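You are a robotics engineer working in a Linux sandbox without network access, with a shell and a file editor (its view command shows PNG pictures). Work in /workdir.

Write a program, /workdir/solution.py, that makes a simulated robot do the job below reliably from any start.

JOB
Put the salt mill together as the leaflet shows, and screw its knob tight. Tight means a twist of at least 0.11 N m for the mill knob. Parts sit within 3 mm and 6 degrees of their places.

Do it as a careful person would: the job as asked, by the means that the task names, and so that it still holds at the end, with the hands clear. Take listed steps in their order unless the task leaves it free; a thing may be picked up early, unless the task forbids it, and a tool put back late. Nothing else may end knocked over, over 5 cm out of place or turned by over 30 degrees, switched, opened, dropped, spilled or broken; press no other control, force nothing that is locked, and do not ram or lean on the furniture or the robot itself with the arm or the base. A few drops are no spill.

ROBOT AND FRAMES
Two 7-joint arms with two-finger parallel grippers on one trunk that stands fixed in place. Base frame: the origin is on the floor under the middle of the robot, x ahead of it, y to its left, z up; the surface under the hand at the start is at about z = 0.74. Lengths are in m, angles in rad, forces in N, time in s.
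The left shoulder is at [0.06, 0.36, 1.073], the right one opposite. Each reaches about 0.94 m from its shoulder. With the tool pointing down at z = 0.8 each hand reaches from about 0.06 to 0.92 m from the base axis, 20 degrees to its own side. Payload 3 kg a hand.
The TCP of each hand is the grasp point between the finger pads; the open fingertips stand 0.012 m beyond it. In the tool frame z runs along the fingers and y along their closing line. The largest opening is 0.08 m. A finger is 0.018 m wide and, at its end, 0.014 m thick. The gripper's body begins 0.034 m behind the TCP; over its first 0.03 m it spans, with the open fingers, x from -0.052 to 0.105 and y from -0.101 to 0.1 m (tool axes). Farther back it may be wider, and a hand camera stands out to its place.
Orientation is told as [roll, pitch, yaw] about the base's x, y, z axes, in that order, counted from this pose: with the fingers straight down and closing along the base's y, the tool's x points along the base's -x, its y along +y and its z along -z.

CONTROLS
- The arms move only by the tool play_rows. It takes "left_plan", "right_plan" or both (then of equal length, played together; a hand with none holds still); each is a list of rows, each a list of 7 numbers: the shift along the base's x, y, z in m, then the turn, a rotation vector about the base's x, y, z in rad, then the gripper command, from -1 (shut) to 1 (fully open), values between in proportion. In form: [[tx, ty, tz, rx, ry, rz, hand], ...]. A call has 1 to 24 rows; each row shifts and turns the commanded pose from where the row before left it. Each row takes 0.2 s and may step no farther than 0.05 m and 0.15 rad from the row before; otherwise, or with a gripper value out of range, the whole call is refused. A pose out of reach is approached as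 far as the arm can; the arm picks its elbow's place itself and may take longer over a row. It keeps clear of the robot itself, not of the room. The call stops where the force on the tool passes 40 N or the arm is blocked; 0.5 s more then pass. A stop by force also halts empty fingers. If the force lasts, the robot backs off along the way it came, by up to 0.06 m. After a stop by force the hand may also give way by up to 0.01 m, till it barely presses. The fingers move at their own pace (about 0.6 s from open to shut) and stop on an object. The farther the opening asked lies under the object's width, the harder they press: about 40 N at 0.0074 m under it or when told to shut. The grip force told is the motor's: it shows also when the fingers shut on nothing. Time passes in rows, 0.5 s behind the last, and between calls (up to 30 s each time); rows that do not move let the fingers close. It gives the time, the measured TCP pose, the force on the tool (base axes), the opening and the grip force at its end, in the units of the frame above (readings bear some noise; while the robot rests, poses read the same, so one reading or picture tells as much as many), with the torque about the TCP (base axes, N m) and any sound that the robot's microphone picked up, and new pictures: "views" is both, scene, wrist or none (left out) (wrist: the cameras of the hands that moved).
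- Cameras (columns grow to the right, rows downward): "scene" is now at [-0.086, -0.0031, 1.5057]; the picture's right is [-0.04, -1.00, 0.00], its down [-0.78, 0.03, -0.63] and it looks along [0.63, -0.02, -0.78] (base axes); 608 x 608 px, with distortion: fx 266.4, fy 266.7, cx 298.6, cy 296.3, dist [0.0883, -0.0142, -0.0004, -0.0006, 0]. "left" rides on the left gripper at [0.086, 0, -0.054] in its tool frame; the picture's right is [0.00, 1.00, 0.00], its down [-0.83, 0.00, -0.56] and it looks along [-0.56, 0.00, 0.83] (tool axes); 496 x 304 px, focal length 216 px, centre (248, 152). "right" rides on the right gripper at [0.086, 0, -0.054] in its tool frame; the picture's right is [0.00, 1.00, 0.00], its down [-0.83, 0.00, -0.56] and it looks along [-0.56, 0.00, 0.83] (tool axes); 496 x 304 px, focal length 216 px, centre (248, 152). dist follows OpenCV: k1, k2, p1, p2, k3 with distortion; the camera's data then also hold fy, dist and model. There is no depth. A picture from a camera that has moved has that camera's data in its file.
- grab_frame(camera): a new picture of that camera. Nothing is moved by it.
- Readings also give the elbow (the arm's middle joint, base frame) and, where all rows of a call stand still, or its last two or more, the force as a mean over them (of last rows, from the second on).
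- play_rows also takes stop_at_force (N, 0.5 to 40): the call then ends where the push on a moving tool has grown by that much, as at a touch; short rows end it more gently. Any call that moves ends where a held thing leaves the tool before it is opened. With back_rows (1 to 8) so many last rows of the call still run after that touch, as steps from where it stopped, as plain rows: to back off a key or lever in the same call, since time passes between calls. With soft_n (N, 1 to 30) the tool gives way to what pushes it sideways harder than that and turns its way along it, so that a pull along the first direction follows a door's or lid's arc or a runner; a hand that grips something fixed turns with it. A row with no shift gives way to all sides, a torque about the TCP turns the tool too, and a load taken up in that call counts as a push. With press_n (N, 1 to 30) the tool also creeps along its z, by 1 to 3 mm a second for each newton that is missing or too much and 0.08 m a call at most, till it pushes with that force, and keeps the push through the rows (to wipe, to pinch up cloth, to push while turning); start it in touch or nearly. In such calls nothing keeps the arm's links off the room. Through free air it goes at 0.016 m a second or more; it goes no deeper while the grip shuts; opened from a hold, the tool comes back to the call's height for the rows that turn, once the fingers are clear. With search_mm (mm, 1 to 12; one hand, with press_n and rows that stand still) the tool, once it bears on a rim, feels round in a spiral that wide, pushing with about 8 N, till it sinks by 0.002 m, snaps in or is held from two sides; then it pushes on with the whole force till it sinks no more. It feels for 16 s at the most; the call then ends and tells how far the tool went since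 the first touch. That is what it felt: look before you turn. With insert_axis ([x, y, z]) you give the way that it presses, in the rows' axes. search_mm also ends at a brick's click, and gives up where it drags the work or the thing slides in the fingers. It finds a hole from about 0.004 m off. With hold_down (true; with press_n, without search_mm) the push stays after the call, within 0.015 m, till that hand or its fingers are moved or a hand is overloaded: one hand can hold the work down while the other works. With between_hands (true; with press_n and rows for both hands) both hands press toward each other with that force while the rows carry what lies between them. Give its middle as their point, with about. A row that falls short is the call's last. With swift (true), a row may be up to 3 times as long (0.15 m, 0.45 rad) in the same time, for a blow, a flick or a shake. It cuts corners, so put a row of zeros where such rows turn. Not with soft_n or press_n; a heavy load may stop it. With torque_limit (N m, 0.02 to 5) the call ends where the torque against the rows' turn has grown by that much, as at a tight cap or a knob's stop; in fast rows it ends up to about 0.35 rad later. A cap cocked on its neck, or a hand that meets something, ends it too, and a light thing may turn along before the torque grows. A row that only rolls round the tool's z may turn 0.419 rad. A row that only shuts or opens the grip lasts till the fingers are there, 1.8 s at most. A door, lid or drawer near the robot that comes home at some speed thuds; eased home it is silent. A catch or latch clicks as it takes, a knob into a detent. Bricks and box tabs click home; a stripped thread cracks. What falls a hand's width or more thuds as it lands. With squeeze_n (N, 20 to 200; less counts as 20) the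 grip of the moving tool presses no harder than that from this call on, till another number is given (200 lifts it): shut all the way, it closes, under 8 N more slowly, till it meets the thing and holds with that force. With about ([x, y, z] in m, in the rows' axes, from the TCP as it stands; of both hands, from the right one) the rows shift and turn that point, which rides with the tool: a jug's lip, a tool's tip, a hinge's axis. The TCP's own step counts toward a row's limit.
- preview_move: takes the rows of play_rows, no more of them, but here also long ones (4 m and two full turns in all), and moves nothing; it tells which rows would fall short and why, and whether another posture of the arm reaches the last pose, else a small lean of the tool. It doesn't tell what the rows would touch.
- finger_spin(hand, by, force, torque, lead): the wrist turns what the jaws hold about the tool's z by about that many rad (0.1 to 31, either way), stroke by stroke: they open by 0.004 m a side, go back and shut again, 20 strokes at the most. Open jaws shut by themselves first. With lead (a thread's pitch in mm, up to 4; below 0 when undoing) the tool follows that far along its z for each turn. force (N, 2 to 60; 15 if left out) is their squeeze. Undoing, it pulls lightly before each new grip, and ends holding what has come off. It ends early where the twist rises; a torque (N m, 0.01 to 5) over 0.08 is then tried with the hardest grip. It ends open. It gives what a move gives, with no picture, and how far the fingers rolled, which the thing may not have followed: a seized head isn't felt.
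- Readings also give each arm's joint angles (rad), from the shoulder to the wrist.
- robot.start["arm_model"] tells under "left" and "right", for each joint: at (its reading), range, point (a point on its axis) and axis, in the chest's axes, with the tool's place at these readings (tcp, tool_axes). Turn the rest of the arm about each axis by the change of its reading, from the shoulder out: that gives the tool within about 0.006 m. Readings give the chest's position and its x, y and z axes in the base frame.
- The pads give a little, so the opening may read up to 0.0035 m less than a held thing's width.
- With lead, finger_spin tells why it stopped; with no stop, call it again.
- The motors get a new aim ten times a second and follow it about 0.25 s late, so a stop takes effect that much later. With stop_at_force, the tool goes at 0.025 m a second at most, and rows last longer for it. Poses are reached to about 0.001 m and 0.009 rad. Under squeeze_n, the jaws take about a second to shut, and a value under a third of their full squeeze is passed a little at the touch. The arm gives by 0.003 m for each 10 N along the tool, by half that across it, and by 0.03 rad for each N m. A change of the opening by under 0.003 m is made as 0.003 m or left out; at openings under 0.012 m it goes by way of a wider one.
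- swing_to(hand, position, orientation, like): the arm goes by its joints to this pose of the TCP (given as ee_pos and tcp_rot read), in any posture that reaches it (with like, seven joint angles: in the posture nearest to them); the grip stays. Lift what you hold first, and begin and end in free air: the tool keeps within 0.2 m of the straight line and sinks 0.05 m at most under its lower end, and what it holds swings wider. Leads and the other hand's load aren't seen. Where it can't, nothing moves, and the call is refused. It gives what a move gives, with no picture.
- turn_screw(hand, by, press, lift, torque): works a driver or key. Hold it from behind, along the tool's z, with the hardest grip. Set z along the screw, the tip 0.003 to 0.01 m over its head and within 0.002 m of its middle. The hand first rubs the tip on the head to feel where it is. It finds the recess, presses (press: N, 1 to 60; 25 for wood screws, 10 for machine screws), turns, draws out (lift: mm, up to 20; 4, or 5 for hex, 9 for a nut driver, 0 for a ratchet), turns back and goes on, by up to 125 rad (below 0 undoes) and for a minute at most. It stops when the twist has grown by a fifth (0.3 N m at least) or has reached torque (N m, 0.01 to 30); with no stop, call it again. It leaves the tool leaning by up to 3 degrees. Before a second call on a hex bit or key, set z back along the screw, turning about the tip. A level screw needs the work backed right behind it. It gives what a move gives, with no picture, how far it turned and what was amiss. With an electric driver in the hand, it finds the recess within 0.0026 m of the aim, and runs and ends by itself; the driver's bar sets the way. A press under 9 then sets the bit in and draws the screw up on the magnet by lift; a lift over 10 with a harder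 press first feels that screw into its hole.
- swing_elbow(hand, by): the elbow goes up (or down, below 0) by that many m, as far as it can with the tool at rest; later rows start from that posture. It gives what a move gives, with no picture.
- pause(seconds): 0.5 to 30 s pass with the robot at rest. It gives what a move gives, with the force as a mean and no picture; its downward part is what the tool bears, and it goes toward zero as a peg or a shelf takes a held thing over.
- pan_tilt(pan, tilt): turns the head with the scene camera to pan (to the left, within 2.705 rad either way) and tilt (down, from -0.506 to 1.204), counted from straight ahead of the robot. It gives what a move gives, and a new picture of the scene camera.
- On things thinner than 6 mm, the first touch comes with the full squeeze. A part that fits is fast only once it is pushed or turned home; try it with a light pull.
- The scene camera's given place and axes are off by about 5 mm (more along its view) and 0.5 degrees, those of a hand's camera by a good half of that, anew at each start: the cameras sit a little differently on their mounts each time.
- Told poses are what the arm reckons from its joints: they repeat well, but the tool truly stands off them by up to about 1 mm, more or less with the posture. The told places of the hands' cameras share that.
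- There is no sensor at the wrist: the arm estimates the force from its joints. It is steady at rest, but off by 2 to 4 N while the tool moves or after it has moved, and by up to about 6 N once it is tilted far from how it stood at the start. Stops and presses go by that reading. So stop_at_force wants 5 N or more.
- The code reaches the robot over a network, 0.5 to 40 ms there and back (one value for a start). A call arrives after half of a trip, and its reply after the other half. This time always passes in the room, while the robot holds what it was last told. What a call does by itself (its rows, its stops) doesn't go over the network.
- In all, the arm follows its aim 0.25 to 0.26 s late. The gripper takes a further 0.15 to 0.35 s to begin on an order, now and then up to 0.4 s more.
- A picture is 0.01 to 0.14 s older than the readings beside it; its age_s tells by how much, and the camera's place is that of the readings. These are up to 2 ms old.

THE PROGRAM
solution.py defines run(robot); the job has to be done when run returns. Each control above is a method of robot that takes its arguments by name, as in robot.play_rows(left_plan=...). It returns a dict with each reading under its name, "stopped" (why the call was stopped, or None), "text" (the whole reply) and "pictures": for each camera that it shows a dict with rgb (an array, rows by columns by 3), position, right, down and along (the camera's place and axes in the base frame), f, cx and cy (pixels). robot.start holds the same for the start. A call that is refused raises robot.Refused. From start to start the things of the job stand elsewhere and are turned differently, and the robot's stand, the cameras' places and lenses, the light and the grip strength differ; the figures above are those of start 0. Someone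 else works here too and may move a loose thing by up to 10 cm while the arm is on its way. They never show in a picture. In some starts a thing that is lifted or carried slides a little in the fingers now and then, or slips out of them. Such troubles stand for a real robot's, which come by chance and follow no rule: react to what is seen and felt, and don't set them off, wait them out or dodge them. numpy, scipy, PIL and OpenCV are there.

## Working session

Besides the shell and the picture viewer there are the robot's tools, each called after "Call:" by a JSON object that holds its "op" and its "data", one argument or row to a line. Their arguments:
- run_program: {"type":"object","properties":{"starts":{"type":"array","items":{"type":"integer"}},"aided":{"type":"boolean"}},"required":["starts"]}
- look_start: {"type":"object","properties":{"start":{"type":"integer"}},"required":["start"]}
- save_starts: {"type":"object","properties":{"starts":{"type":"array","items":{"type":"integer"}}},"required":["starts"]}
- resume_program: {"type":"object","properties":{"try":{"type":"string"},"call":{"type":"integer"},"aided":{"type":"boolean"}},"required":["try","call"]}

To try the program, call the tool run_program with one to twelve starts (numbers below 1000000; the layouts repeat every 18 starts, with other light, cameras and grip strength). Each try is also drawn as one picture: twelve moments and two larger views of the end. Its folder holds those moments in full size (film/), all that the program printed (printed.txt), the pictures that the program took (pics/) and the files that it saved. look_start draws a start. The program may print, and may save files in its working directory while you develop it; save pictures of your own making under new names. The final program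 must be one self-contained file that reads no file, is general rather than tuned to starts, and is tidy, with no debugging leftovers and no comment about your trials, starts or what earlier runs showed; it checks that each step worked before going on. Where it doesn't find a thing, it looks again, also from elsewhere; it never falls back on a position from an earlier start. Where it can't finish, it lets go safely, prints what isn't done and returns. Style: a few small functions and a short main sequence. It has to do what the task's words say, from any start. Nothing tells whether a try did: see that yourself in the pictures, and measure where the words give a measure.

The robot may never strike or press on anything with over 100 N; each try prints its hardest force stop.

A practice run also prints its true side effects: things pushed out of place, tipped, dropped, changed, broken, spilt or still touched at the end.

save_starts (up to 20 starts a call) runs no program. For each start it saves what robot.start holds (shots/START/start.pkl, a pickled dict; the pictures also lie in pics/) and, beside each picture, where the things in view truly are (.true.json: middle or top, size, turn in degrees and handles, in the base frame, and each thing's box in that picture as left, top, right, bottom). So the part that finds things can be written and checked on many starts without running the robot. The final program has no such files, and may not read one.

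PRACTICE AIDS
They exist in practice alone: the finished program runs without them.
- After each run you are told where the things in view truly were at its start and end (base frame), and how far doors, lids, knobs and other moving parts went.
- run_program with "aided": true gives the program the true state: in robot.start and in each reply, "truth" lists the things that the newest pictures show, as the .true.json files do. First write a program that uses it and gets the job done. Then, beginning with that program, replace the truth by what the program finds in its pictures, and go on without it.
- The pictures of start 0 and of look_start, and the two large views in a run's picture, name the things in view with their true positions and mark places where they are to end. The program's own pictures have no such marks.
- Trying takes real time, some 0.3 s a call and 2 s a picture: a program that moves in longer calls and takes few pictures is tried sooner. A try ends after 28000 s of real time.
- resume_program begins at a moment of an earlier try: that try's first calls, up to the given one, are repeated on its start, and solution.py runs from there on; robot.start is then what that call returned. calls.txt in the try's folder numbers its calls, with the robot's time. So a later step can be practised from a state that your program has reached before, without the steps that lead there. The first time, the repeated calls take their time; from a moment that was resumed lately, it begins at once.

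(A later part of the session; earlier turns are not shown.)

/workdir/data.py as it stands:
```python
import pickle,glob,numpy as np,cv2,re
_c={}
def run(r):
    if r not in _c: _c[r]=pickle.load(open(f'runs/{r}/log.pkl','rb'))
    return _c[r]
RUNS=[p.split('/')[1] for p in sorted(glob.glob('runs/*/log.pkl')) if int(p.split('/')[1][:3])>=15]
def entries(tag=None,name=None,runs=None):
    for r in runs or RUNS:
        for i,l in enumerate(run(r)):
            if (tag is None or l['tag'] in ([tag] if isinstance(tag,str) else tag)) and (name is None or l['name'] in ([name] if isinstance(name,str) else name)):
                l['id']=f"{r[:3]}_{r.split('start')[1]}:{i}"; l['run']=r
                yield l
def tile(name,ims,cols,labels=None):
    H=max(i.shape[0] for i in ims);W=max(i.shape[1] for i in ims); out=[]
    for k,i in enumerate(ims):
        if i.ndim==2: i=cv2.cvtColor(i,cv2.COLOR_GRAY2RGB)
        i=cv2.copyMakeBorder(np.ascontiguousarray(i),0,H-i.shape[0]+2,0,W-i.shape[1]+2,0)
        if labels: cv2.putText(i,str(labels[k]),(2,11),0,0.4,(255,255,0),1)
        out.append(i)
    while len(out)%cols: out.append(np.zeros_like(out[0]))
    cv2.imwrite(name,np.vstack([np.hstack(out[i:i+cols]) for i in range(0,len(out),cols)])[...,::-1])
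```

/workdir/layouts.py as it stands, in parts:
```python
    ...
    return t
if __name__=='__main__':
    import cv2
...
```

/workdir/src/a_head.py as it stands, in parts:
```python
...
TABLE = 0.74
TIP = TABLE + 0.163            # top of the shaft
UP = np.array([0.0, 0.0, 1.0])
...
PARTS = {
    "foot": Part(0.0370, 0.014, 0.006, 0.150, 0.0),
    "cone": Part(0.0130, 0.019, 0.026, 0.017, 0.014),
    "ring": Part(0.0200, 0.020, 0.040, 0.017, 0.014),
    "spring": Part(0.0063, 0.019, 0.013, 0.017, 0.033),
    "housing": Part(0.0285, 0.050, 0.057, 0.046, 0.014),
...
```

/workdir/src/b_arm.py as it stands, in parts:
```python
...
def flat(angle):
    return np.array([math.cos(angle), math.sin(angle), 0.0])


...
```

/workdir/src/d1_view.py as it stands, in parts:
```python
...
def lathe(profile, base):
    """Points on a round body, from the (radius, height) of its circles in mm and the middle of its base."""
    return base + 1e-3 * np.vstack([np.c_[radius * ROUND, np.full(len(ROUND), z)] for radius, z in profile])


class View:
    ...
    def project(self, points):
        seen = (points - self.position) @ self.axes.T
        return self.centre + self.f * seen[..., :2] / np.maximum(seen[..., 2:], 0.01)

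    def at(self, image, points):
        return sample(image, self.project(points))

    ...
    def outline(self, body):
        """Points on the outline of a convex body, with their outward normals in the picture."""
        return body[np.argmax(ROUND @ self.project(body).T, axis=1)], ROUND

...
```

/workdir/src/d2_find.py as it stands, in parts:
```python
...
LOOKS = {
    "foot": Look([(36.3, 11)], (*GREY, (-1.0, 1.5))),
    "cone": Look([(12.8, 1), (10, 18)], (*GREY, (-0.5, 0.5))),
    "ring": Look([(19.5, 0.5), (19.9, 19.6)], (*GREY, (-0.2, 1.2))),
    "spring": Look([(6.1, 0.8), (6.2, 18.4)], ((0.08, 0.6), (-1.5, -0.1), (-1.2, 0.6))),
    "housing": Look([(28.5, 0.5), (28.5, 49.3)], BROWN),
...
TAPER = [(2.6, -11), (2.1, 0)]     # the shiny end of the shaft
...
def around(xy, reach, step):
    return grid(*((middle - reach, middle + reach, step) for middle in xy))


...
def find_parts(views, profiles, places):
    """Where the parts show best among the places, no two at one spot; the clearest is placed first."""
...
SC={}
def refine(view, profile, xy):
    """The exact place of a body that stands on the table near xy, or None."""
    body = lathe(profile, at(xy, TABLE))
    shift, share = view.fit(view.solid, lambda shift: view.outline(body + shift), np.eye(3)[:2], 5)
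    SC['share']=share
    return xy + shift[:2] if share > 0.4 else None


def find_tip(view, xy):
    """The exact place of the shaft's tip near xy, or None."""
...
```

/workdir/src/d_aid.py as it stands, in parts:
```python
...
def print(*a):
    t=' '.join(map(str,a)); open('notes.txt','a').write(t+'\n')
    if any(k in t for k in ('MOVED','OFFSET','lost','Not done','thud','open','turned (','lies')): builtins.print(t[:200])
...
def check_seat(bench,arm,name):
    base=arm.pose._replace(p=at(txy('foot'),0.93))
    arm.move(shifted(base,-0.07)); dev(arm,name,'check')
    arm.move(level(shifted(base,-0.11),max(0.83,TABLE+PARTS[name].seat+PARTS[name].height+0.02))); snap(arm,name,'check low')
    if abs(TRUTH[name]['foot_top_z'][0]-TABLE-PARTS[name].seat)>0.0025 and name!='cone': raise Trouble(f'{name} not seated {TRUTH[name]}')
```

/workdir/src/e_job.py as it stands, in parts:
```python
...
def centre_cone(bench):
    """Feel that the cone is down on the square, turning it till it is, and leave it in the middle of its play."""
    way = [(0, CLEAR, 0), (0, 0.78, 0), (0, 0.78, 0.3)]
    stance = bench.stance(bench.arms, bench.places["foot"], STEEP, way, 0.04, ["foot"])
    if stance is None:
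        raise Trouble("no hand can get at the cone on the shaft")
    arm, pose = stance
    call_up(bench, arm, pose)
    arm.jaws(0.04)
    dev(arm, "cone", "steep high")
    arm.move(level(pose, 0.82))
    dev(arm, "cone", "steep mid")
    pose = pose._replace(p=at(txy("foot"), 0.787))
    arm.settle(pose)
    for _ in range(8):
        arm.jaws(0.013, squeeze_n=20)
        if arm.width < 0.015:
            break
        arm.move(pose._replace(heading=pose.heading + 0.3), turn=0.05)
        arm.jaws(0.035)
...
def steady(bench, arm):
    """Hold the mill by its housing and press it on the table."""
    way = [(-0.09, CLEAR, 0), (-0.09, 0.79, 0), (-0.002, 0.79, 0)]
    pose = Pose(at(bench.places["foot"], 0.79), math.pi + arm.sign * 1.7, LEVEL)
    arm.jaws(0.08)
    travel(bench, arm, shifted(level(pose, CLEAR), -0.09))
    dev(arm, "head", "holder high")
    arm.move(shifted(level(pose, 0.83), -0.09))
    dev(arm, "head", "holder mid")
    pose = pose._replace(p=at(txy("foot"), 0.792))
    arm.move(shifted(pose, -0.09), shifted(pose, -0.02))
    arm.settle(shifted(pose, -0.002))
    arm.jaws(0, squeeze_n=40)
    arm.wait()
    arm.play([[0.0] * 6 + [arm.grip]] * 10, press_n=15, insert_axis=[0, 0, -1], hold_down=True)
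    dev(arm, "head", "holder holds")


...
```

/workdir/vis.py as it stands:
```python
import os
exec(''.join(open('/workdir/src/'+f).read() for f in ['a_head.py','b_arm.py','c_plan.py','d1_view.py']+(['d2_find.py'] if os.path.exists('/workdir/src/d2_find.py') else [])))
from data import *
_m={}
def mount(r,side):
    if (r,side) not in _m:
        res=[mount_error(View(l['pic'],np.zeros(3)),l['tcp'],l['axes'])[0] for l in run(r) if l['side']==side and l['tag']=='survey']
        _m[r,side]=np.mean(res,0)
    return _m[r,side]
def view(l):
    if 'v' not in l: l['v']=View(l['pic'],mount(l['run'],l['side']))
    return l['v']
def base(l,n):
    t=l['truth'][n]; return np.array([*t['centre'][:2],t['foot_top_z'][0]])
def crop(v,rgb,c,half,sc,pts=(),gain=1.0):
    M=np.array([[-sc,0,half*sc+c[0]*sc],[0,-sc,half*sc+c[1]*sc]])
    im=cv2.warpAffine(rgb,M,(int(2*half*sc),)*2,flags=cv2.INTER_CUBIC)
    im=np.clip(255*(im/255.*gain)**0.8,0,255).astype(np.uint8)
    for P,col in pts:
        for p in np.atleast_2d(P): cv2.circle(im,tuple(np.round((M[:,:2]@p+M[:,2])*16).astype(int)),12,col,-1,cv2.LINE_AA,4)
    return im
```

```bash
cd /workdir && cat > t_r.py <<'EOF'
from vis import *
import time,collections
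def loc(l,d):
    h=flat(l['heading'])[:2]; return 1e3*np.array([d@h,h[0]*d[1]-h[1]*d[0]])
def built(l): return [n for n in PARTS if n!='foot' and n in l['truth'] and np.linalg.norm(base(l,n)[:2]-base(l,'foot')[:2])<0.004 and abs(base(l,n)[2]-TABLE-PARTS[n].seat)<0.008]
def mill(b): return LOOKS['foot'].profile+[(r,z+1e3*PARTS[n].seat) for n in b if PARTS[n].radius>0.02 for r,z in LOOKS[n].profile]
if __name__=='__main__':
  R=collections.defaultdict(list)
  for l in entries(['high','hover']):
    n=l['name']; v=view(l); t=base(l,n)[:2]
    f=find_parts([v],{n:LOOKS[n].profile},around(t,0.12,0.002))
    if n not in f: print(l['id'],n,l['tag'],'not found',loc(l,t-l['tcp'][:2]).round()); continue
    xy=refine(v,LOOKS[n].profile,f[n])
    if xy is None or math.dist(xy,t)>0.003: print(l['id'],n,l['tag'],'BAD',SC[n],SC['share'],loc(l,f[n]-t)); continue
    R[n,l['tag']].append([*loc(l,xy-t),SC[n],SC['share']])
  for l in entries(['arrived','check','check low','steep high','steep mid','holder high','holder mid']):
    v=view(l); t=base(l,'foot')[:2]; b=built(l); p=mill(b)
    f=find_parts([v],{'foot':p},around(t,0.12,0.002))
    if 'foot' not in f: R[l['name'],l['tag']].append([np.nan]*4); continue
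    xy=refine(v,p,f['foot'])
    if xy is None or math.dist(xy,t)>0.004: print(l['id'],l['name'],l['tag'],'BAD',SC['foot'],SC['share'],loc(l,f['foot']-t)); continue
    R[l['name'],l['tag']].append([*loc(l,xy-t),SC['foot'],SC['share']])
  rng=np.random.default_rng(0)
  for l in entries(['left','right']):
    v=view(l); t=base(l,'foot')[:2]; xy=find_tip(v,t+rng.uniform(-.003,.003,2))
    if xy is None or math.dist(xy,t)>0.003: print(l['id'],l['name'],l['tag'],'BAD',SC['share'],None if xy is None else loc(l,xy-t)); continue
    R[l['name'],'tip '+l['tag']].append([*loc(l,xy-t),0,SC['share']])
  for k in sorted(R,key=lambda k:(k[1],list(PARTS).index(k[0]))):
    a=np.array(R[k]); print(f"{k[1]:12s}{k[0]:8s}",len(a),'miss',np.isnan(a[:,0]).sum(),'mean',np.nanmean(a,0).round(2),'sd',np.nanstd(a,0)[:2].round(2),'min',np.nanmin(a,0)[2:].round(2))
EOF
time python t_r.py 2>&1 | grep -v -i warn
```

```text
  a=np.array(R[k]); print(f"{k[1]:12s}{k[0]:8s}",len(a),'miss',np.isnan(a[:,0]).sum(),'mean',np.nanmean(a,0).round(2),'sd',np.nanstd(a,0)[:2].round(2),'min',np.nanmin(a,0)[2:].round(2))
  var = nanvar(a, axis=axis, dtype=dtype, out=out, ddof=ddof,
  a=np.array(R[k]); print(f"{k[1]:12s}{k[0]:8s}",len(a),'miss',np.isnan(a[:,0]).sum(),'mean',np.nanmean(a,0).round(2),'sd',np.nanstd(a,0)[:2].round(2),'min',np.nanmin(a,0)[2:].round(2))
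015_3:9 cone hover BAD 0.9886058 0.7943886 [ 3.39433668 12.34821763]
016_1:9 cone high BAD 0.9364972 0.57696533 [1.08361063 1.68100803]
016_1:48 housing hover BAD 0.720795 0.82956123 [-0.9111296  -2.67765622]
017_13:8 cone high BAD 0.9992047 0.5719254 [-2.7980029 -0.4137388]
017_7:10 cone hover BAD 0.9492345 0.78976965 [-5.94267676 -0.82740129]
017_8:20 cone steep mid BAD 0.504262 0.348585 [2.6177462  1.07116984]
016_1:88 head left BAD 0.39845884 [ -2.5042569  -11.17533537]
arrived     cone     11 miss 0 mean [0.14 0.39 0.94 0.92] sd [1.05 0.91] min [0.9  0.86]
arrived     ring     11 miss 0 mean [0.24 0.21 0.93 0.9 ] sd [1.04 0.85] min [0.9  0.77]
arrived     spring   10 miss 0 mean [-0.2   0.15  0.93  0.92] sd [1.25 0.67] min [0.9  0.86]
arrived     housing  10 miss 1 mean [-0.44  0.44  0.75  0.72] sd [1.2  0.75] min [0.67 0.57]
arrived     barrel   9 miss 0 mean [-0.25  0.03  0.95  0.86] sd [1.2  0.81] min [0.82 0.69]
arrived     plate    8 miss 0 mean [-0.58  0.32  0.85  0.7 ] sd [1.14 0.69] min [0.74 0.48]
arrived     head     8 miss 0 mean [-0.32  0.24  0.8   0.78] sd [0.79 0.44] min [0.75 0.69]
arrived     knob     8 miss 0 mean [0.46 0.15 0.66 0.55] sd [0.89 0.3 ] min [0.58 0.48]
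check       cone     11 miss 0 mean [-0.12  0.45  0.97  0.9 ] sd [1.03 0.82] min [0.93 0.79]
check       ring     11 miss 0 mean [0.18 0.11 0.95 0.9 ] sd [0.97 0.6 ] min [0.81 0.77]
check       spring   10 miss 0 mean [0.01 0.18 0.97 0.9 ] sd [1.07 0.58] min [0.93 0.82]
check       housing  9 miss 0 mean [0.69 0.03 0.94 0.84] sd [0.95 0.49] min [0.86 0.73]
check       barrel   9 miss 0 mean [-0.39  0.29  0.98  0.84] sd [1.05 0.66] min [0.97 0.69]
check       plate    8 miss 0 mean [0.4  0.12 1.   0.92] sd [0.88 0.57] min [0.99 0.87]
check       head     8 miss 0 mean [0.04 0.22 1.   0.89] sd [0.96 0.34] min [0.99 0.76]
check low   cone     11 miss 0 mean [ 0.15 -0.14  0.99  0.81] sd [1.06 0.83] min [0.97 0.73]
check low   ring     11 miss 0 mean [-0.24 -0.08  0.98  0.78] sd [1.   0.57] min [0.93 0.63]
check low   spring   10 miss 0 mean [-0.26  0.01  0.99  0.75] sd [0.56 0.42] min [0.95 0.64]
check low   housing  9 miss 0 mean [0.29 0.03 0.98 0.81] sd [0.71 0.53] min [0.97 0.65]
check low   barrel   9 miss 0 mean [-0.48 -0.04  0.94  0.76] sd [1.09 0.5 ] min [0.78 0.6 ]
check low   plate    8 miss 0 mean [ 0.48 -0.03  0.9   0.81] sd [0.91 0.45] min [0.71 0.7 ]
check low   head     8 miss 0 mean [0.38 0.18 0.97 0.84] sd [1.04 0.22] min [0.75 0.65]
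high        foot     11 miss 0 mean [-0.09 -0.11  0.98  0.87] sd [1.43 0.95] min [0.96 0.78]
high        cone     14 miss 0 mean [ 0.35 -0.04  0.96  0.64] sd [1.45 1.27] min [0.92 0.52]
high        ring     13 miss 0 mean [ 0.28 -0.12  1.    1.  ] sd [0.76 0.75] min [0.98 0.99]
high        spring   10 miss 0 mean [0.16 0.01 0.91 0.91] sd [0.93 0.97] min [0.74 0.85]
high        housing  12 miss 0 mean [-0.15 -0.29  0.98  0.94] sd [0.8 0.8] min [0.93 0.81]
high        barrel   9 miss 0 mean [-0.01 -0.31  0.97  0.95] sd [0.54 0.4 ] min [0.92 0.89]
high        plate    14 miss 0 mean [ 0.49 -0.22  1.    1.  ] sd [0.75 0.51] min [0.99 0.99]
high        head     8 miss 0 mean [-0.07  0.43  0.99  0.94] sd [1.14 0.72] min [0.97 0.9 ]
high        knob     8 miss 0 mean [0.04 0.44 0.98 0.86] sd [0.98 0.75] min [0.94 0.75]
holder high head     8 miss 0 mean [-0.68 -0.23  1.    0.88] sd [0.95 0.36] min [0.99 0.83]
holder mid  head     8 miss 1 mean [-0.44 -0.03  0.59  0.61] sd [0.58 0.44] min [0.58 0.57]
hover       foot     11 miss 0 mean [-0.15 -0.22  0.98  0.84] sd [1.19 0.65] min [0.96 0.72]
hover       cone     12 miss 0 mean [0.12 0.02 0.98 0.62] sd [0.94 0.62] min [0.96 0.5 ]
hover       ring     12 miss 0 mean [0.16 0.   0.98 0.98] sd [0.44 0.58] min [0.81 0.79]
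hover       spring   10 miss 0 mean [-0.14  0.05  0.98  0.91] sd [0.44 0.51] min [0.95 0.73]
hover       housing  10 miss 0 mean [-0.16 -0.25  1.    0.99] sd [0.46 0.59] min [0.98 0.93]
hover       barrel   9 miss 0 mean [-0.04 -0.53  0.97  0.98] sd [0.35 0.34] min [0.88 0.89]
hover       plate    14 miss 0 mean [-0.01  0.08  1.    0.97] sd [0.49 0.5 ] min [1.   0.89]
hover       head     8 miss 0 mean [-0.08 -0.03  1.    0.89] sd [0.44 0.43] min [0.99 0.82]
hover       knob     8 miss 0 mean [0.1  0.1  0.97 0.92] sd [0.6  0.45] min [0.85 0.88]
steep high  cone     11 miss 0 mean [-0.63 -0.18  0.73  0.64] sd [1.13 1.05] min [0.7  0.58]
steep mid   cone     10 miss 10 mean [nan nan nan nan] sd [nan nan] min [nan nan]
tip left    cone     11 miss 0 mean [-0.04  0.12  0.    0.72] sd [0.67 0.66] min [0.   0.57]
tip left    ring     11 miss 0 mean [0.16 0.08 0.   0.7 ] sd [0.88 0.59] min [0.   0.48]
tip left    spring   10 miss 0 mean [-0.02  0.11  0.    0.73] sd [0.44 0.5 ] min [0.   0.61]
tip left    housing  10 miss 0 mean [0.14 0.59 0.   0.76] sd [0.45 0.45] min [0.  0.6]
tip left    barrel   9 miss 0 mean [-0.27  0.19  0.    0.75] sd [0.55 0.71] min [0.  0.6]
tip left    plate    8 miss 0 mean [0.17 0.42 0.   0.68] sd [0.64 0.58] min [0.   0.57]
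tip left    head     7 miss 0 mean [0.39 0.14 0.   0.59] sd [0.5  0.48] min [0.   0.36]
tip left    knob     8 miss 0 mean [0.5  0.2  0.   0.68] sd [0.72 0.51] min [0.   0.53]
tip right   cone     11 miss 0 mean [-0.   -0.31  0.    0.78] sd [0.59 0.73] min [0.  0.6]
tip right   ring     11 miss 0 mean [ 0.22 -0.07  0.    0.71] sd [0.39 0.49] min [0.  0.6]
tip right   spring   10 miss 0 mean [-0.06 -0.01  0.    0.77] sd [0.36 0.47] min [0.  0.5]
tip right   housing  10 miss 0 mean [0.15 0.07 0.   0.72] sd [0.57 0.57] min [0.   0.57]
tip right   barrel   9 miss 0 mean [-0.06 -0.28  0.    0.83] sd [0.5  0.52] min [0.   0.62]
tip right   plate    8 miss 0 mean [ 0.49 -0.    0.    0.63] sd [0.25 0.53] min [0.  0.5]
tip right   head     8 miss 0 mean [ 0.37 -0.13  0.    0.64] sd [0.29 0.44] min [0.   0.46]
tip right   knob     8 miss 0 mean [ 0.22 -0.16  0.    0.8 ] sd [0.55 0.47] min [0.   0.68]
real	0m26.451s
user	0m24.273s
sys	0m2.966s
```

```bash
cd /workdir && cat > t_k.py <<'EOF'
from vis import *
ims=[];lab=[]
for n in list(PARTS)[1:]:
  L=list(entries(['left'],n))[:9]
  for l in L:
    v=view(l); b=base(l,n); c=v.project(b+0.6*PARTS[n].height*UP); half=35 if PARTS[n].radius<0.015 else 70
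    ims.append(crop(v,l['pic']['rgb'],c,half,105/half)); lab.append(l['id'][4:])
  while len(ims)%9: ims.append(np.zeros((5,5,3),np.uint8)); lab.append('')
for r,i,n in [('016_start1',88,'tip'),('015_start3',9,'cone'),('017_start7',10,'cone'),('016_start1',48,'housing'),('017_start13',8,'cone')]:
    l=[e for e in entries(None,None,[r])][i]; v=view(l); b=at(base(l,'foot'),TIP) if n=='tip' else base(l,n); p=TAPER if n=='tip' else LOOKS[n].profile
    half=60 if n=='housing' else 30
    ims.append(crop(v,l['pic']['rgb'],v.project(b),half,105/half,[(v.project(v.outline(lathe(p,b))[0]),(255,0,0))])); lab.append(l['id'])
tile('v/a.png',ims,9,lab)
EOF
python t_k.py
```

```text
(no output)
```

View /workdir/v/a.png

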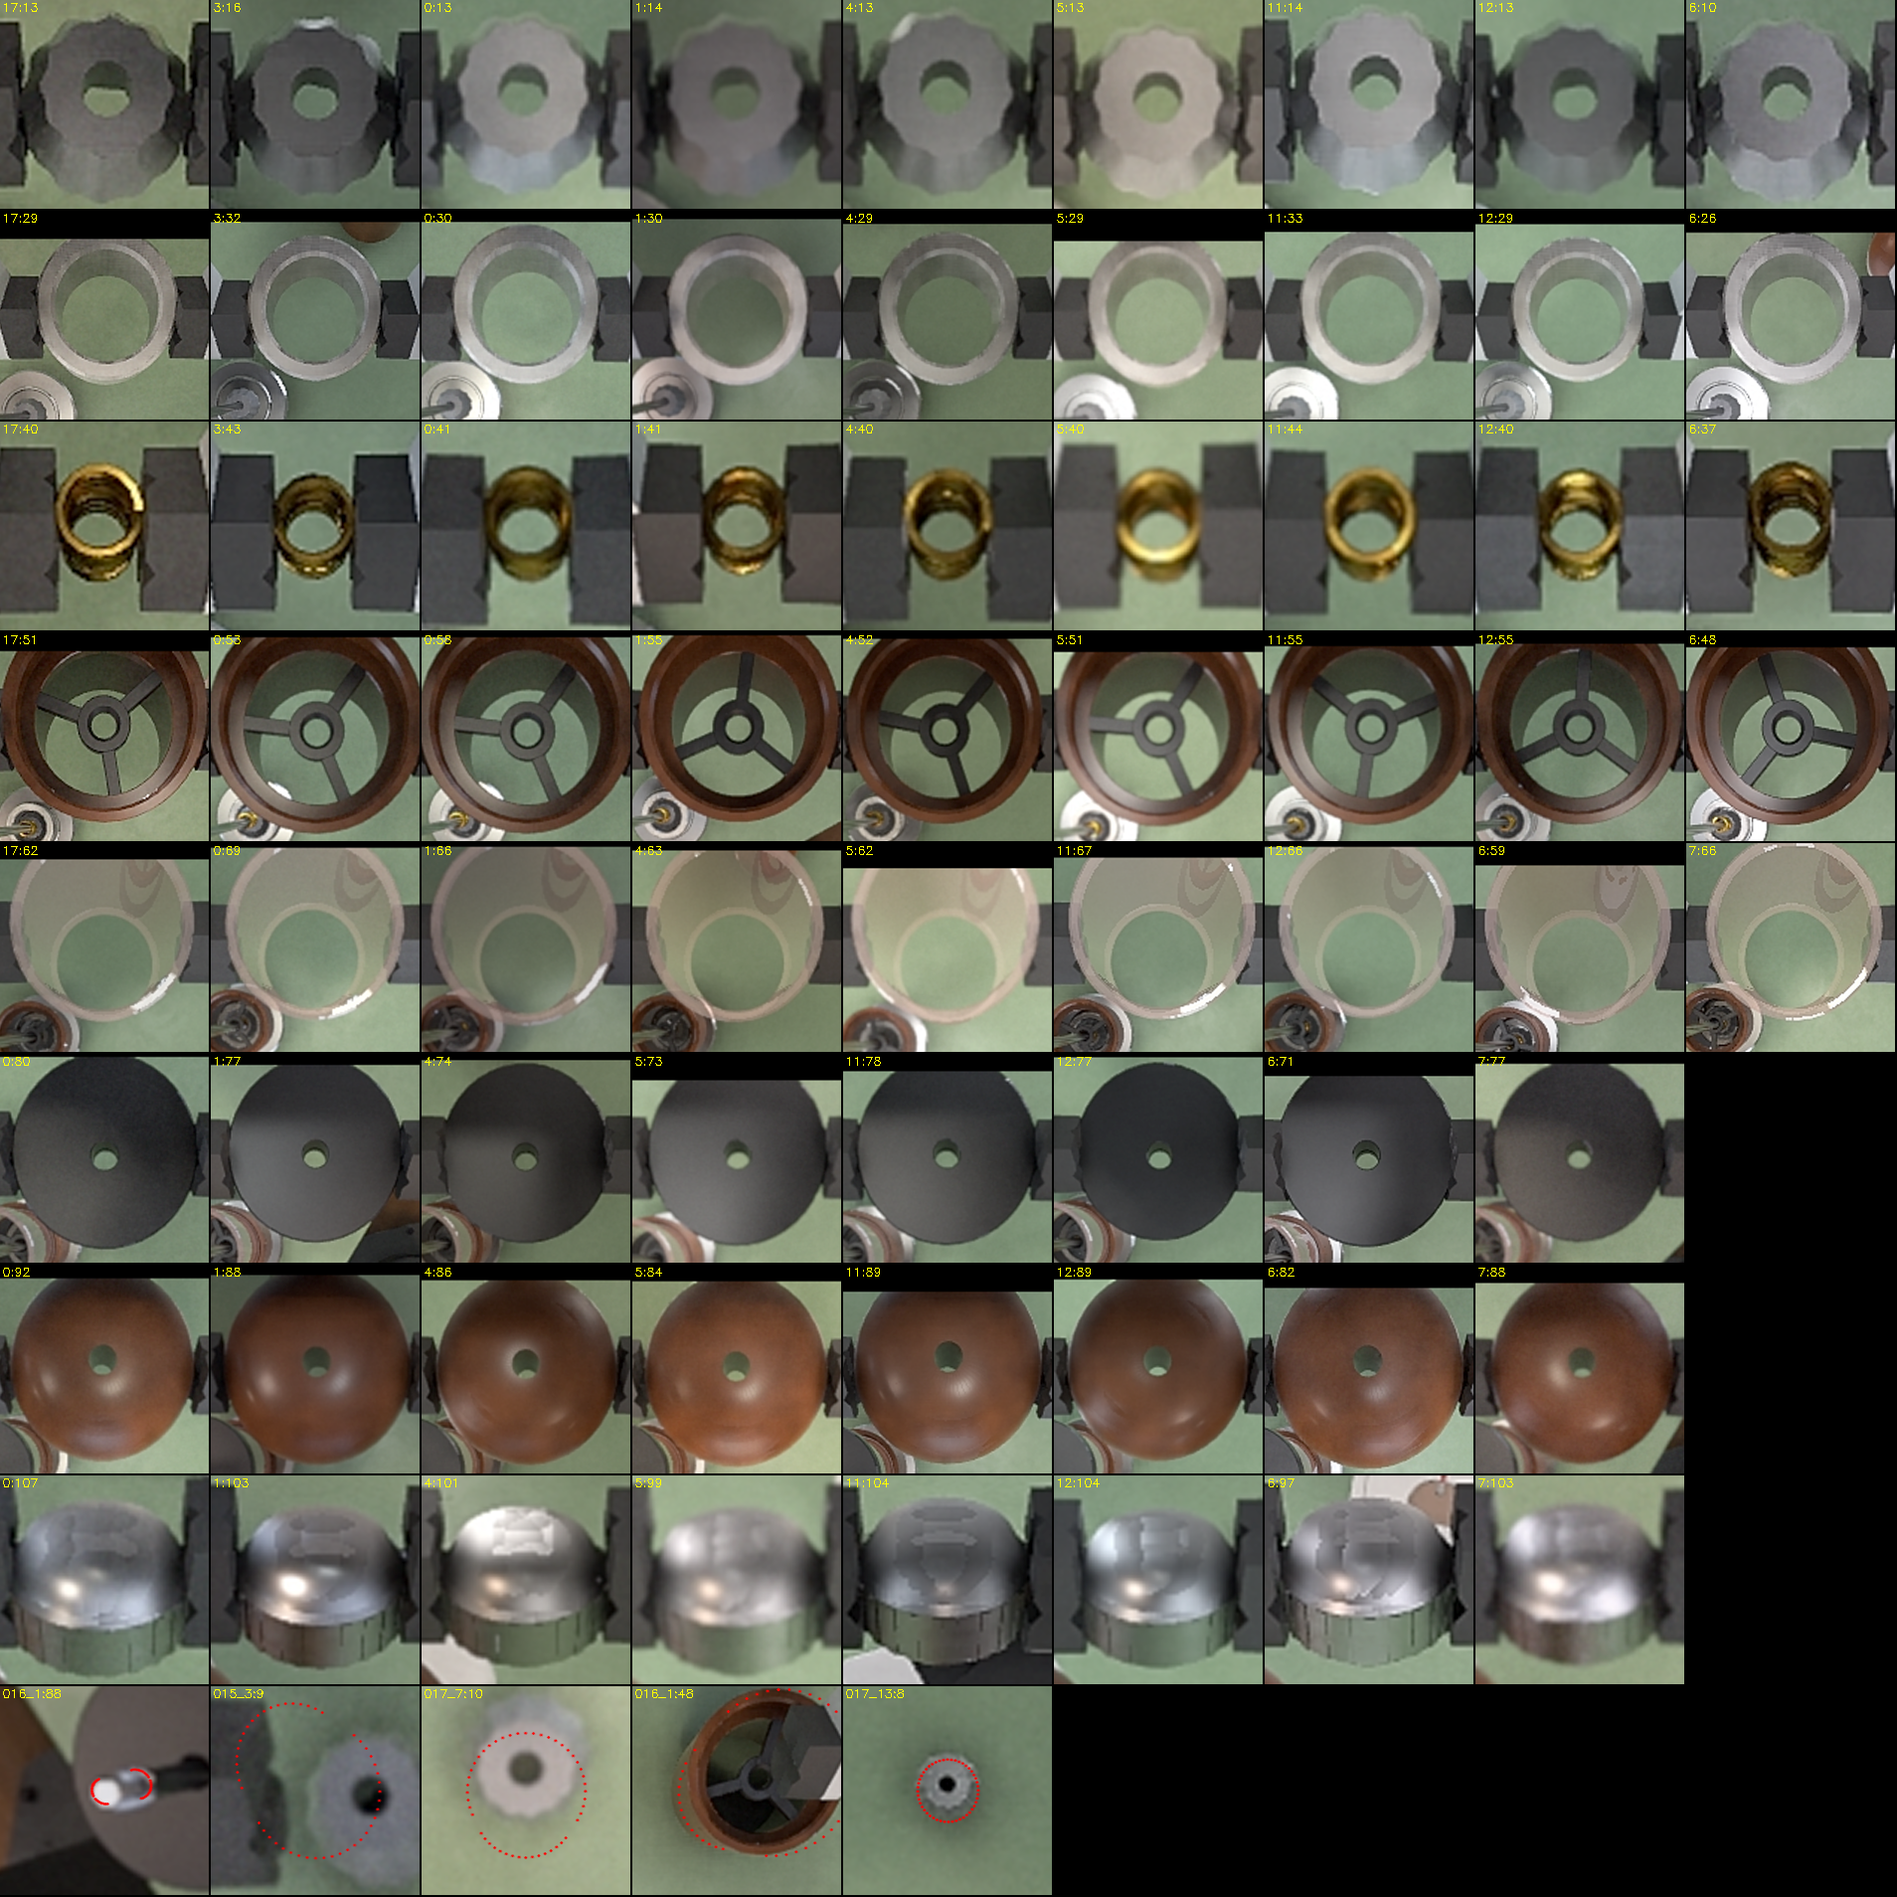

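```bash
cd /workdir && cat > t_k.py <<'EOF'
from vis import *
ims=[];lab=[]
for n in list(PARTS)[1:-1]:
  L=list(entries(['check low'],n))[:9]
  for l in L:
    v=view(l); b=base(l,n); c=v.project(b+0.6*PARTS[n].height*UP); half=38 if PARTS[n].radius<0.021 else 70
    ims.append(crop(v,l['pic']['rgb'],c,half,105/half)); lab.append(l['id'][4:]+f" {b[2]:.3f} {l['truth'][n]['tilt']}")
  while len(ims)%9: ims.append(np.zeros((5,5,3),np.uint8)); lab.append('')
tile('v/a.png',ims,9,lab)
EOF
python t_k.py; grep -h " down " runs/01[567]*/notes.txt | cut -c1-150 | sort -k3,3 | awk '{print $3,$7,$8,$9,$10,$11,$13,$14}' | column -t | head -90
```

```text
bash: column: command not found
```

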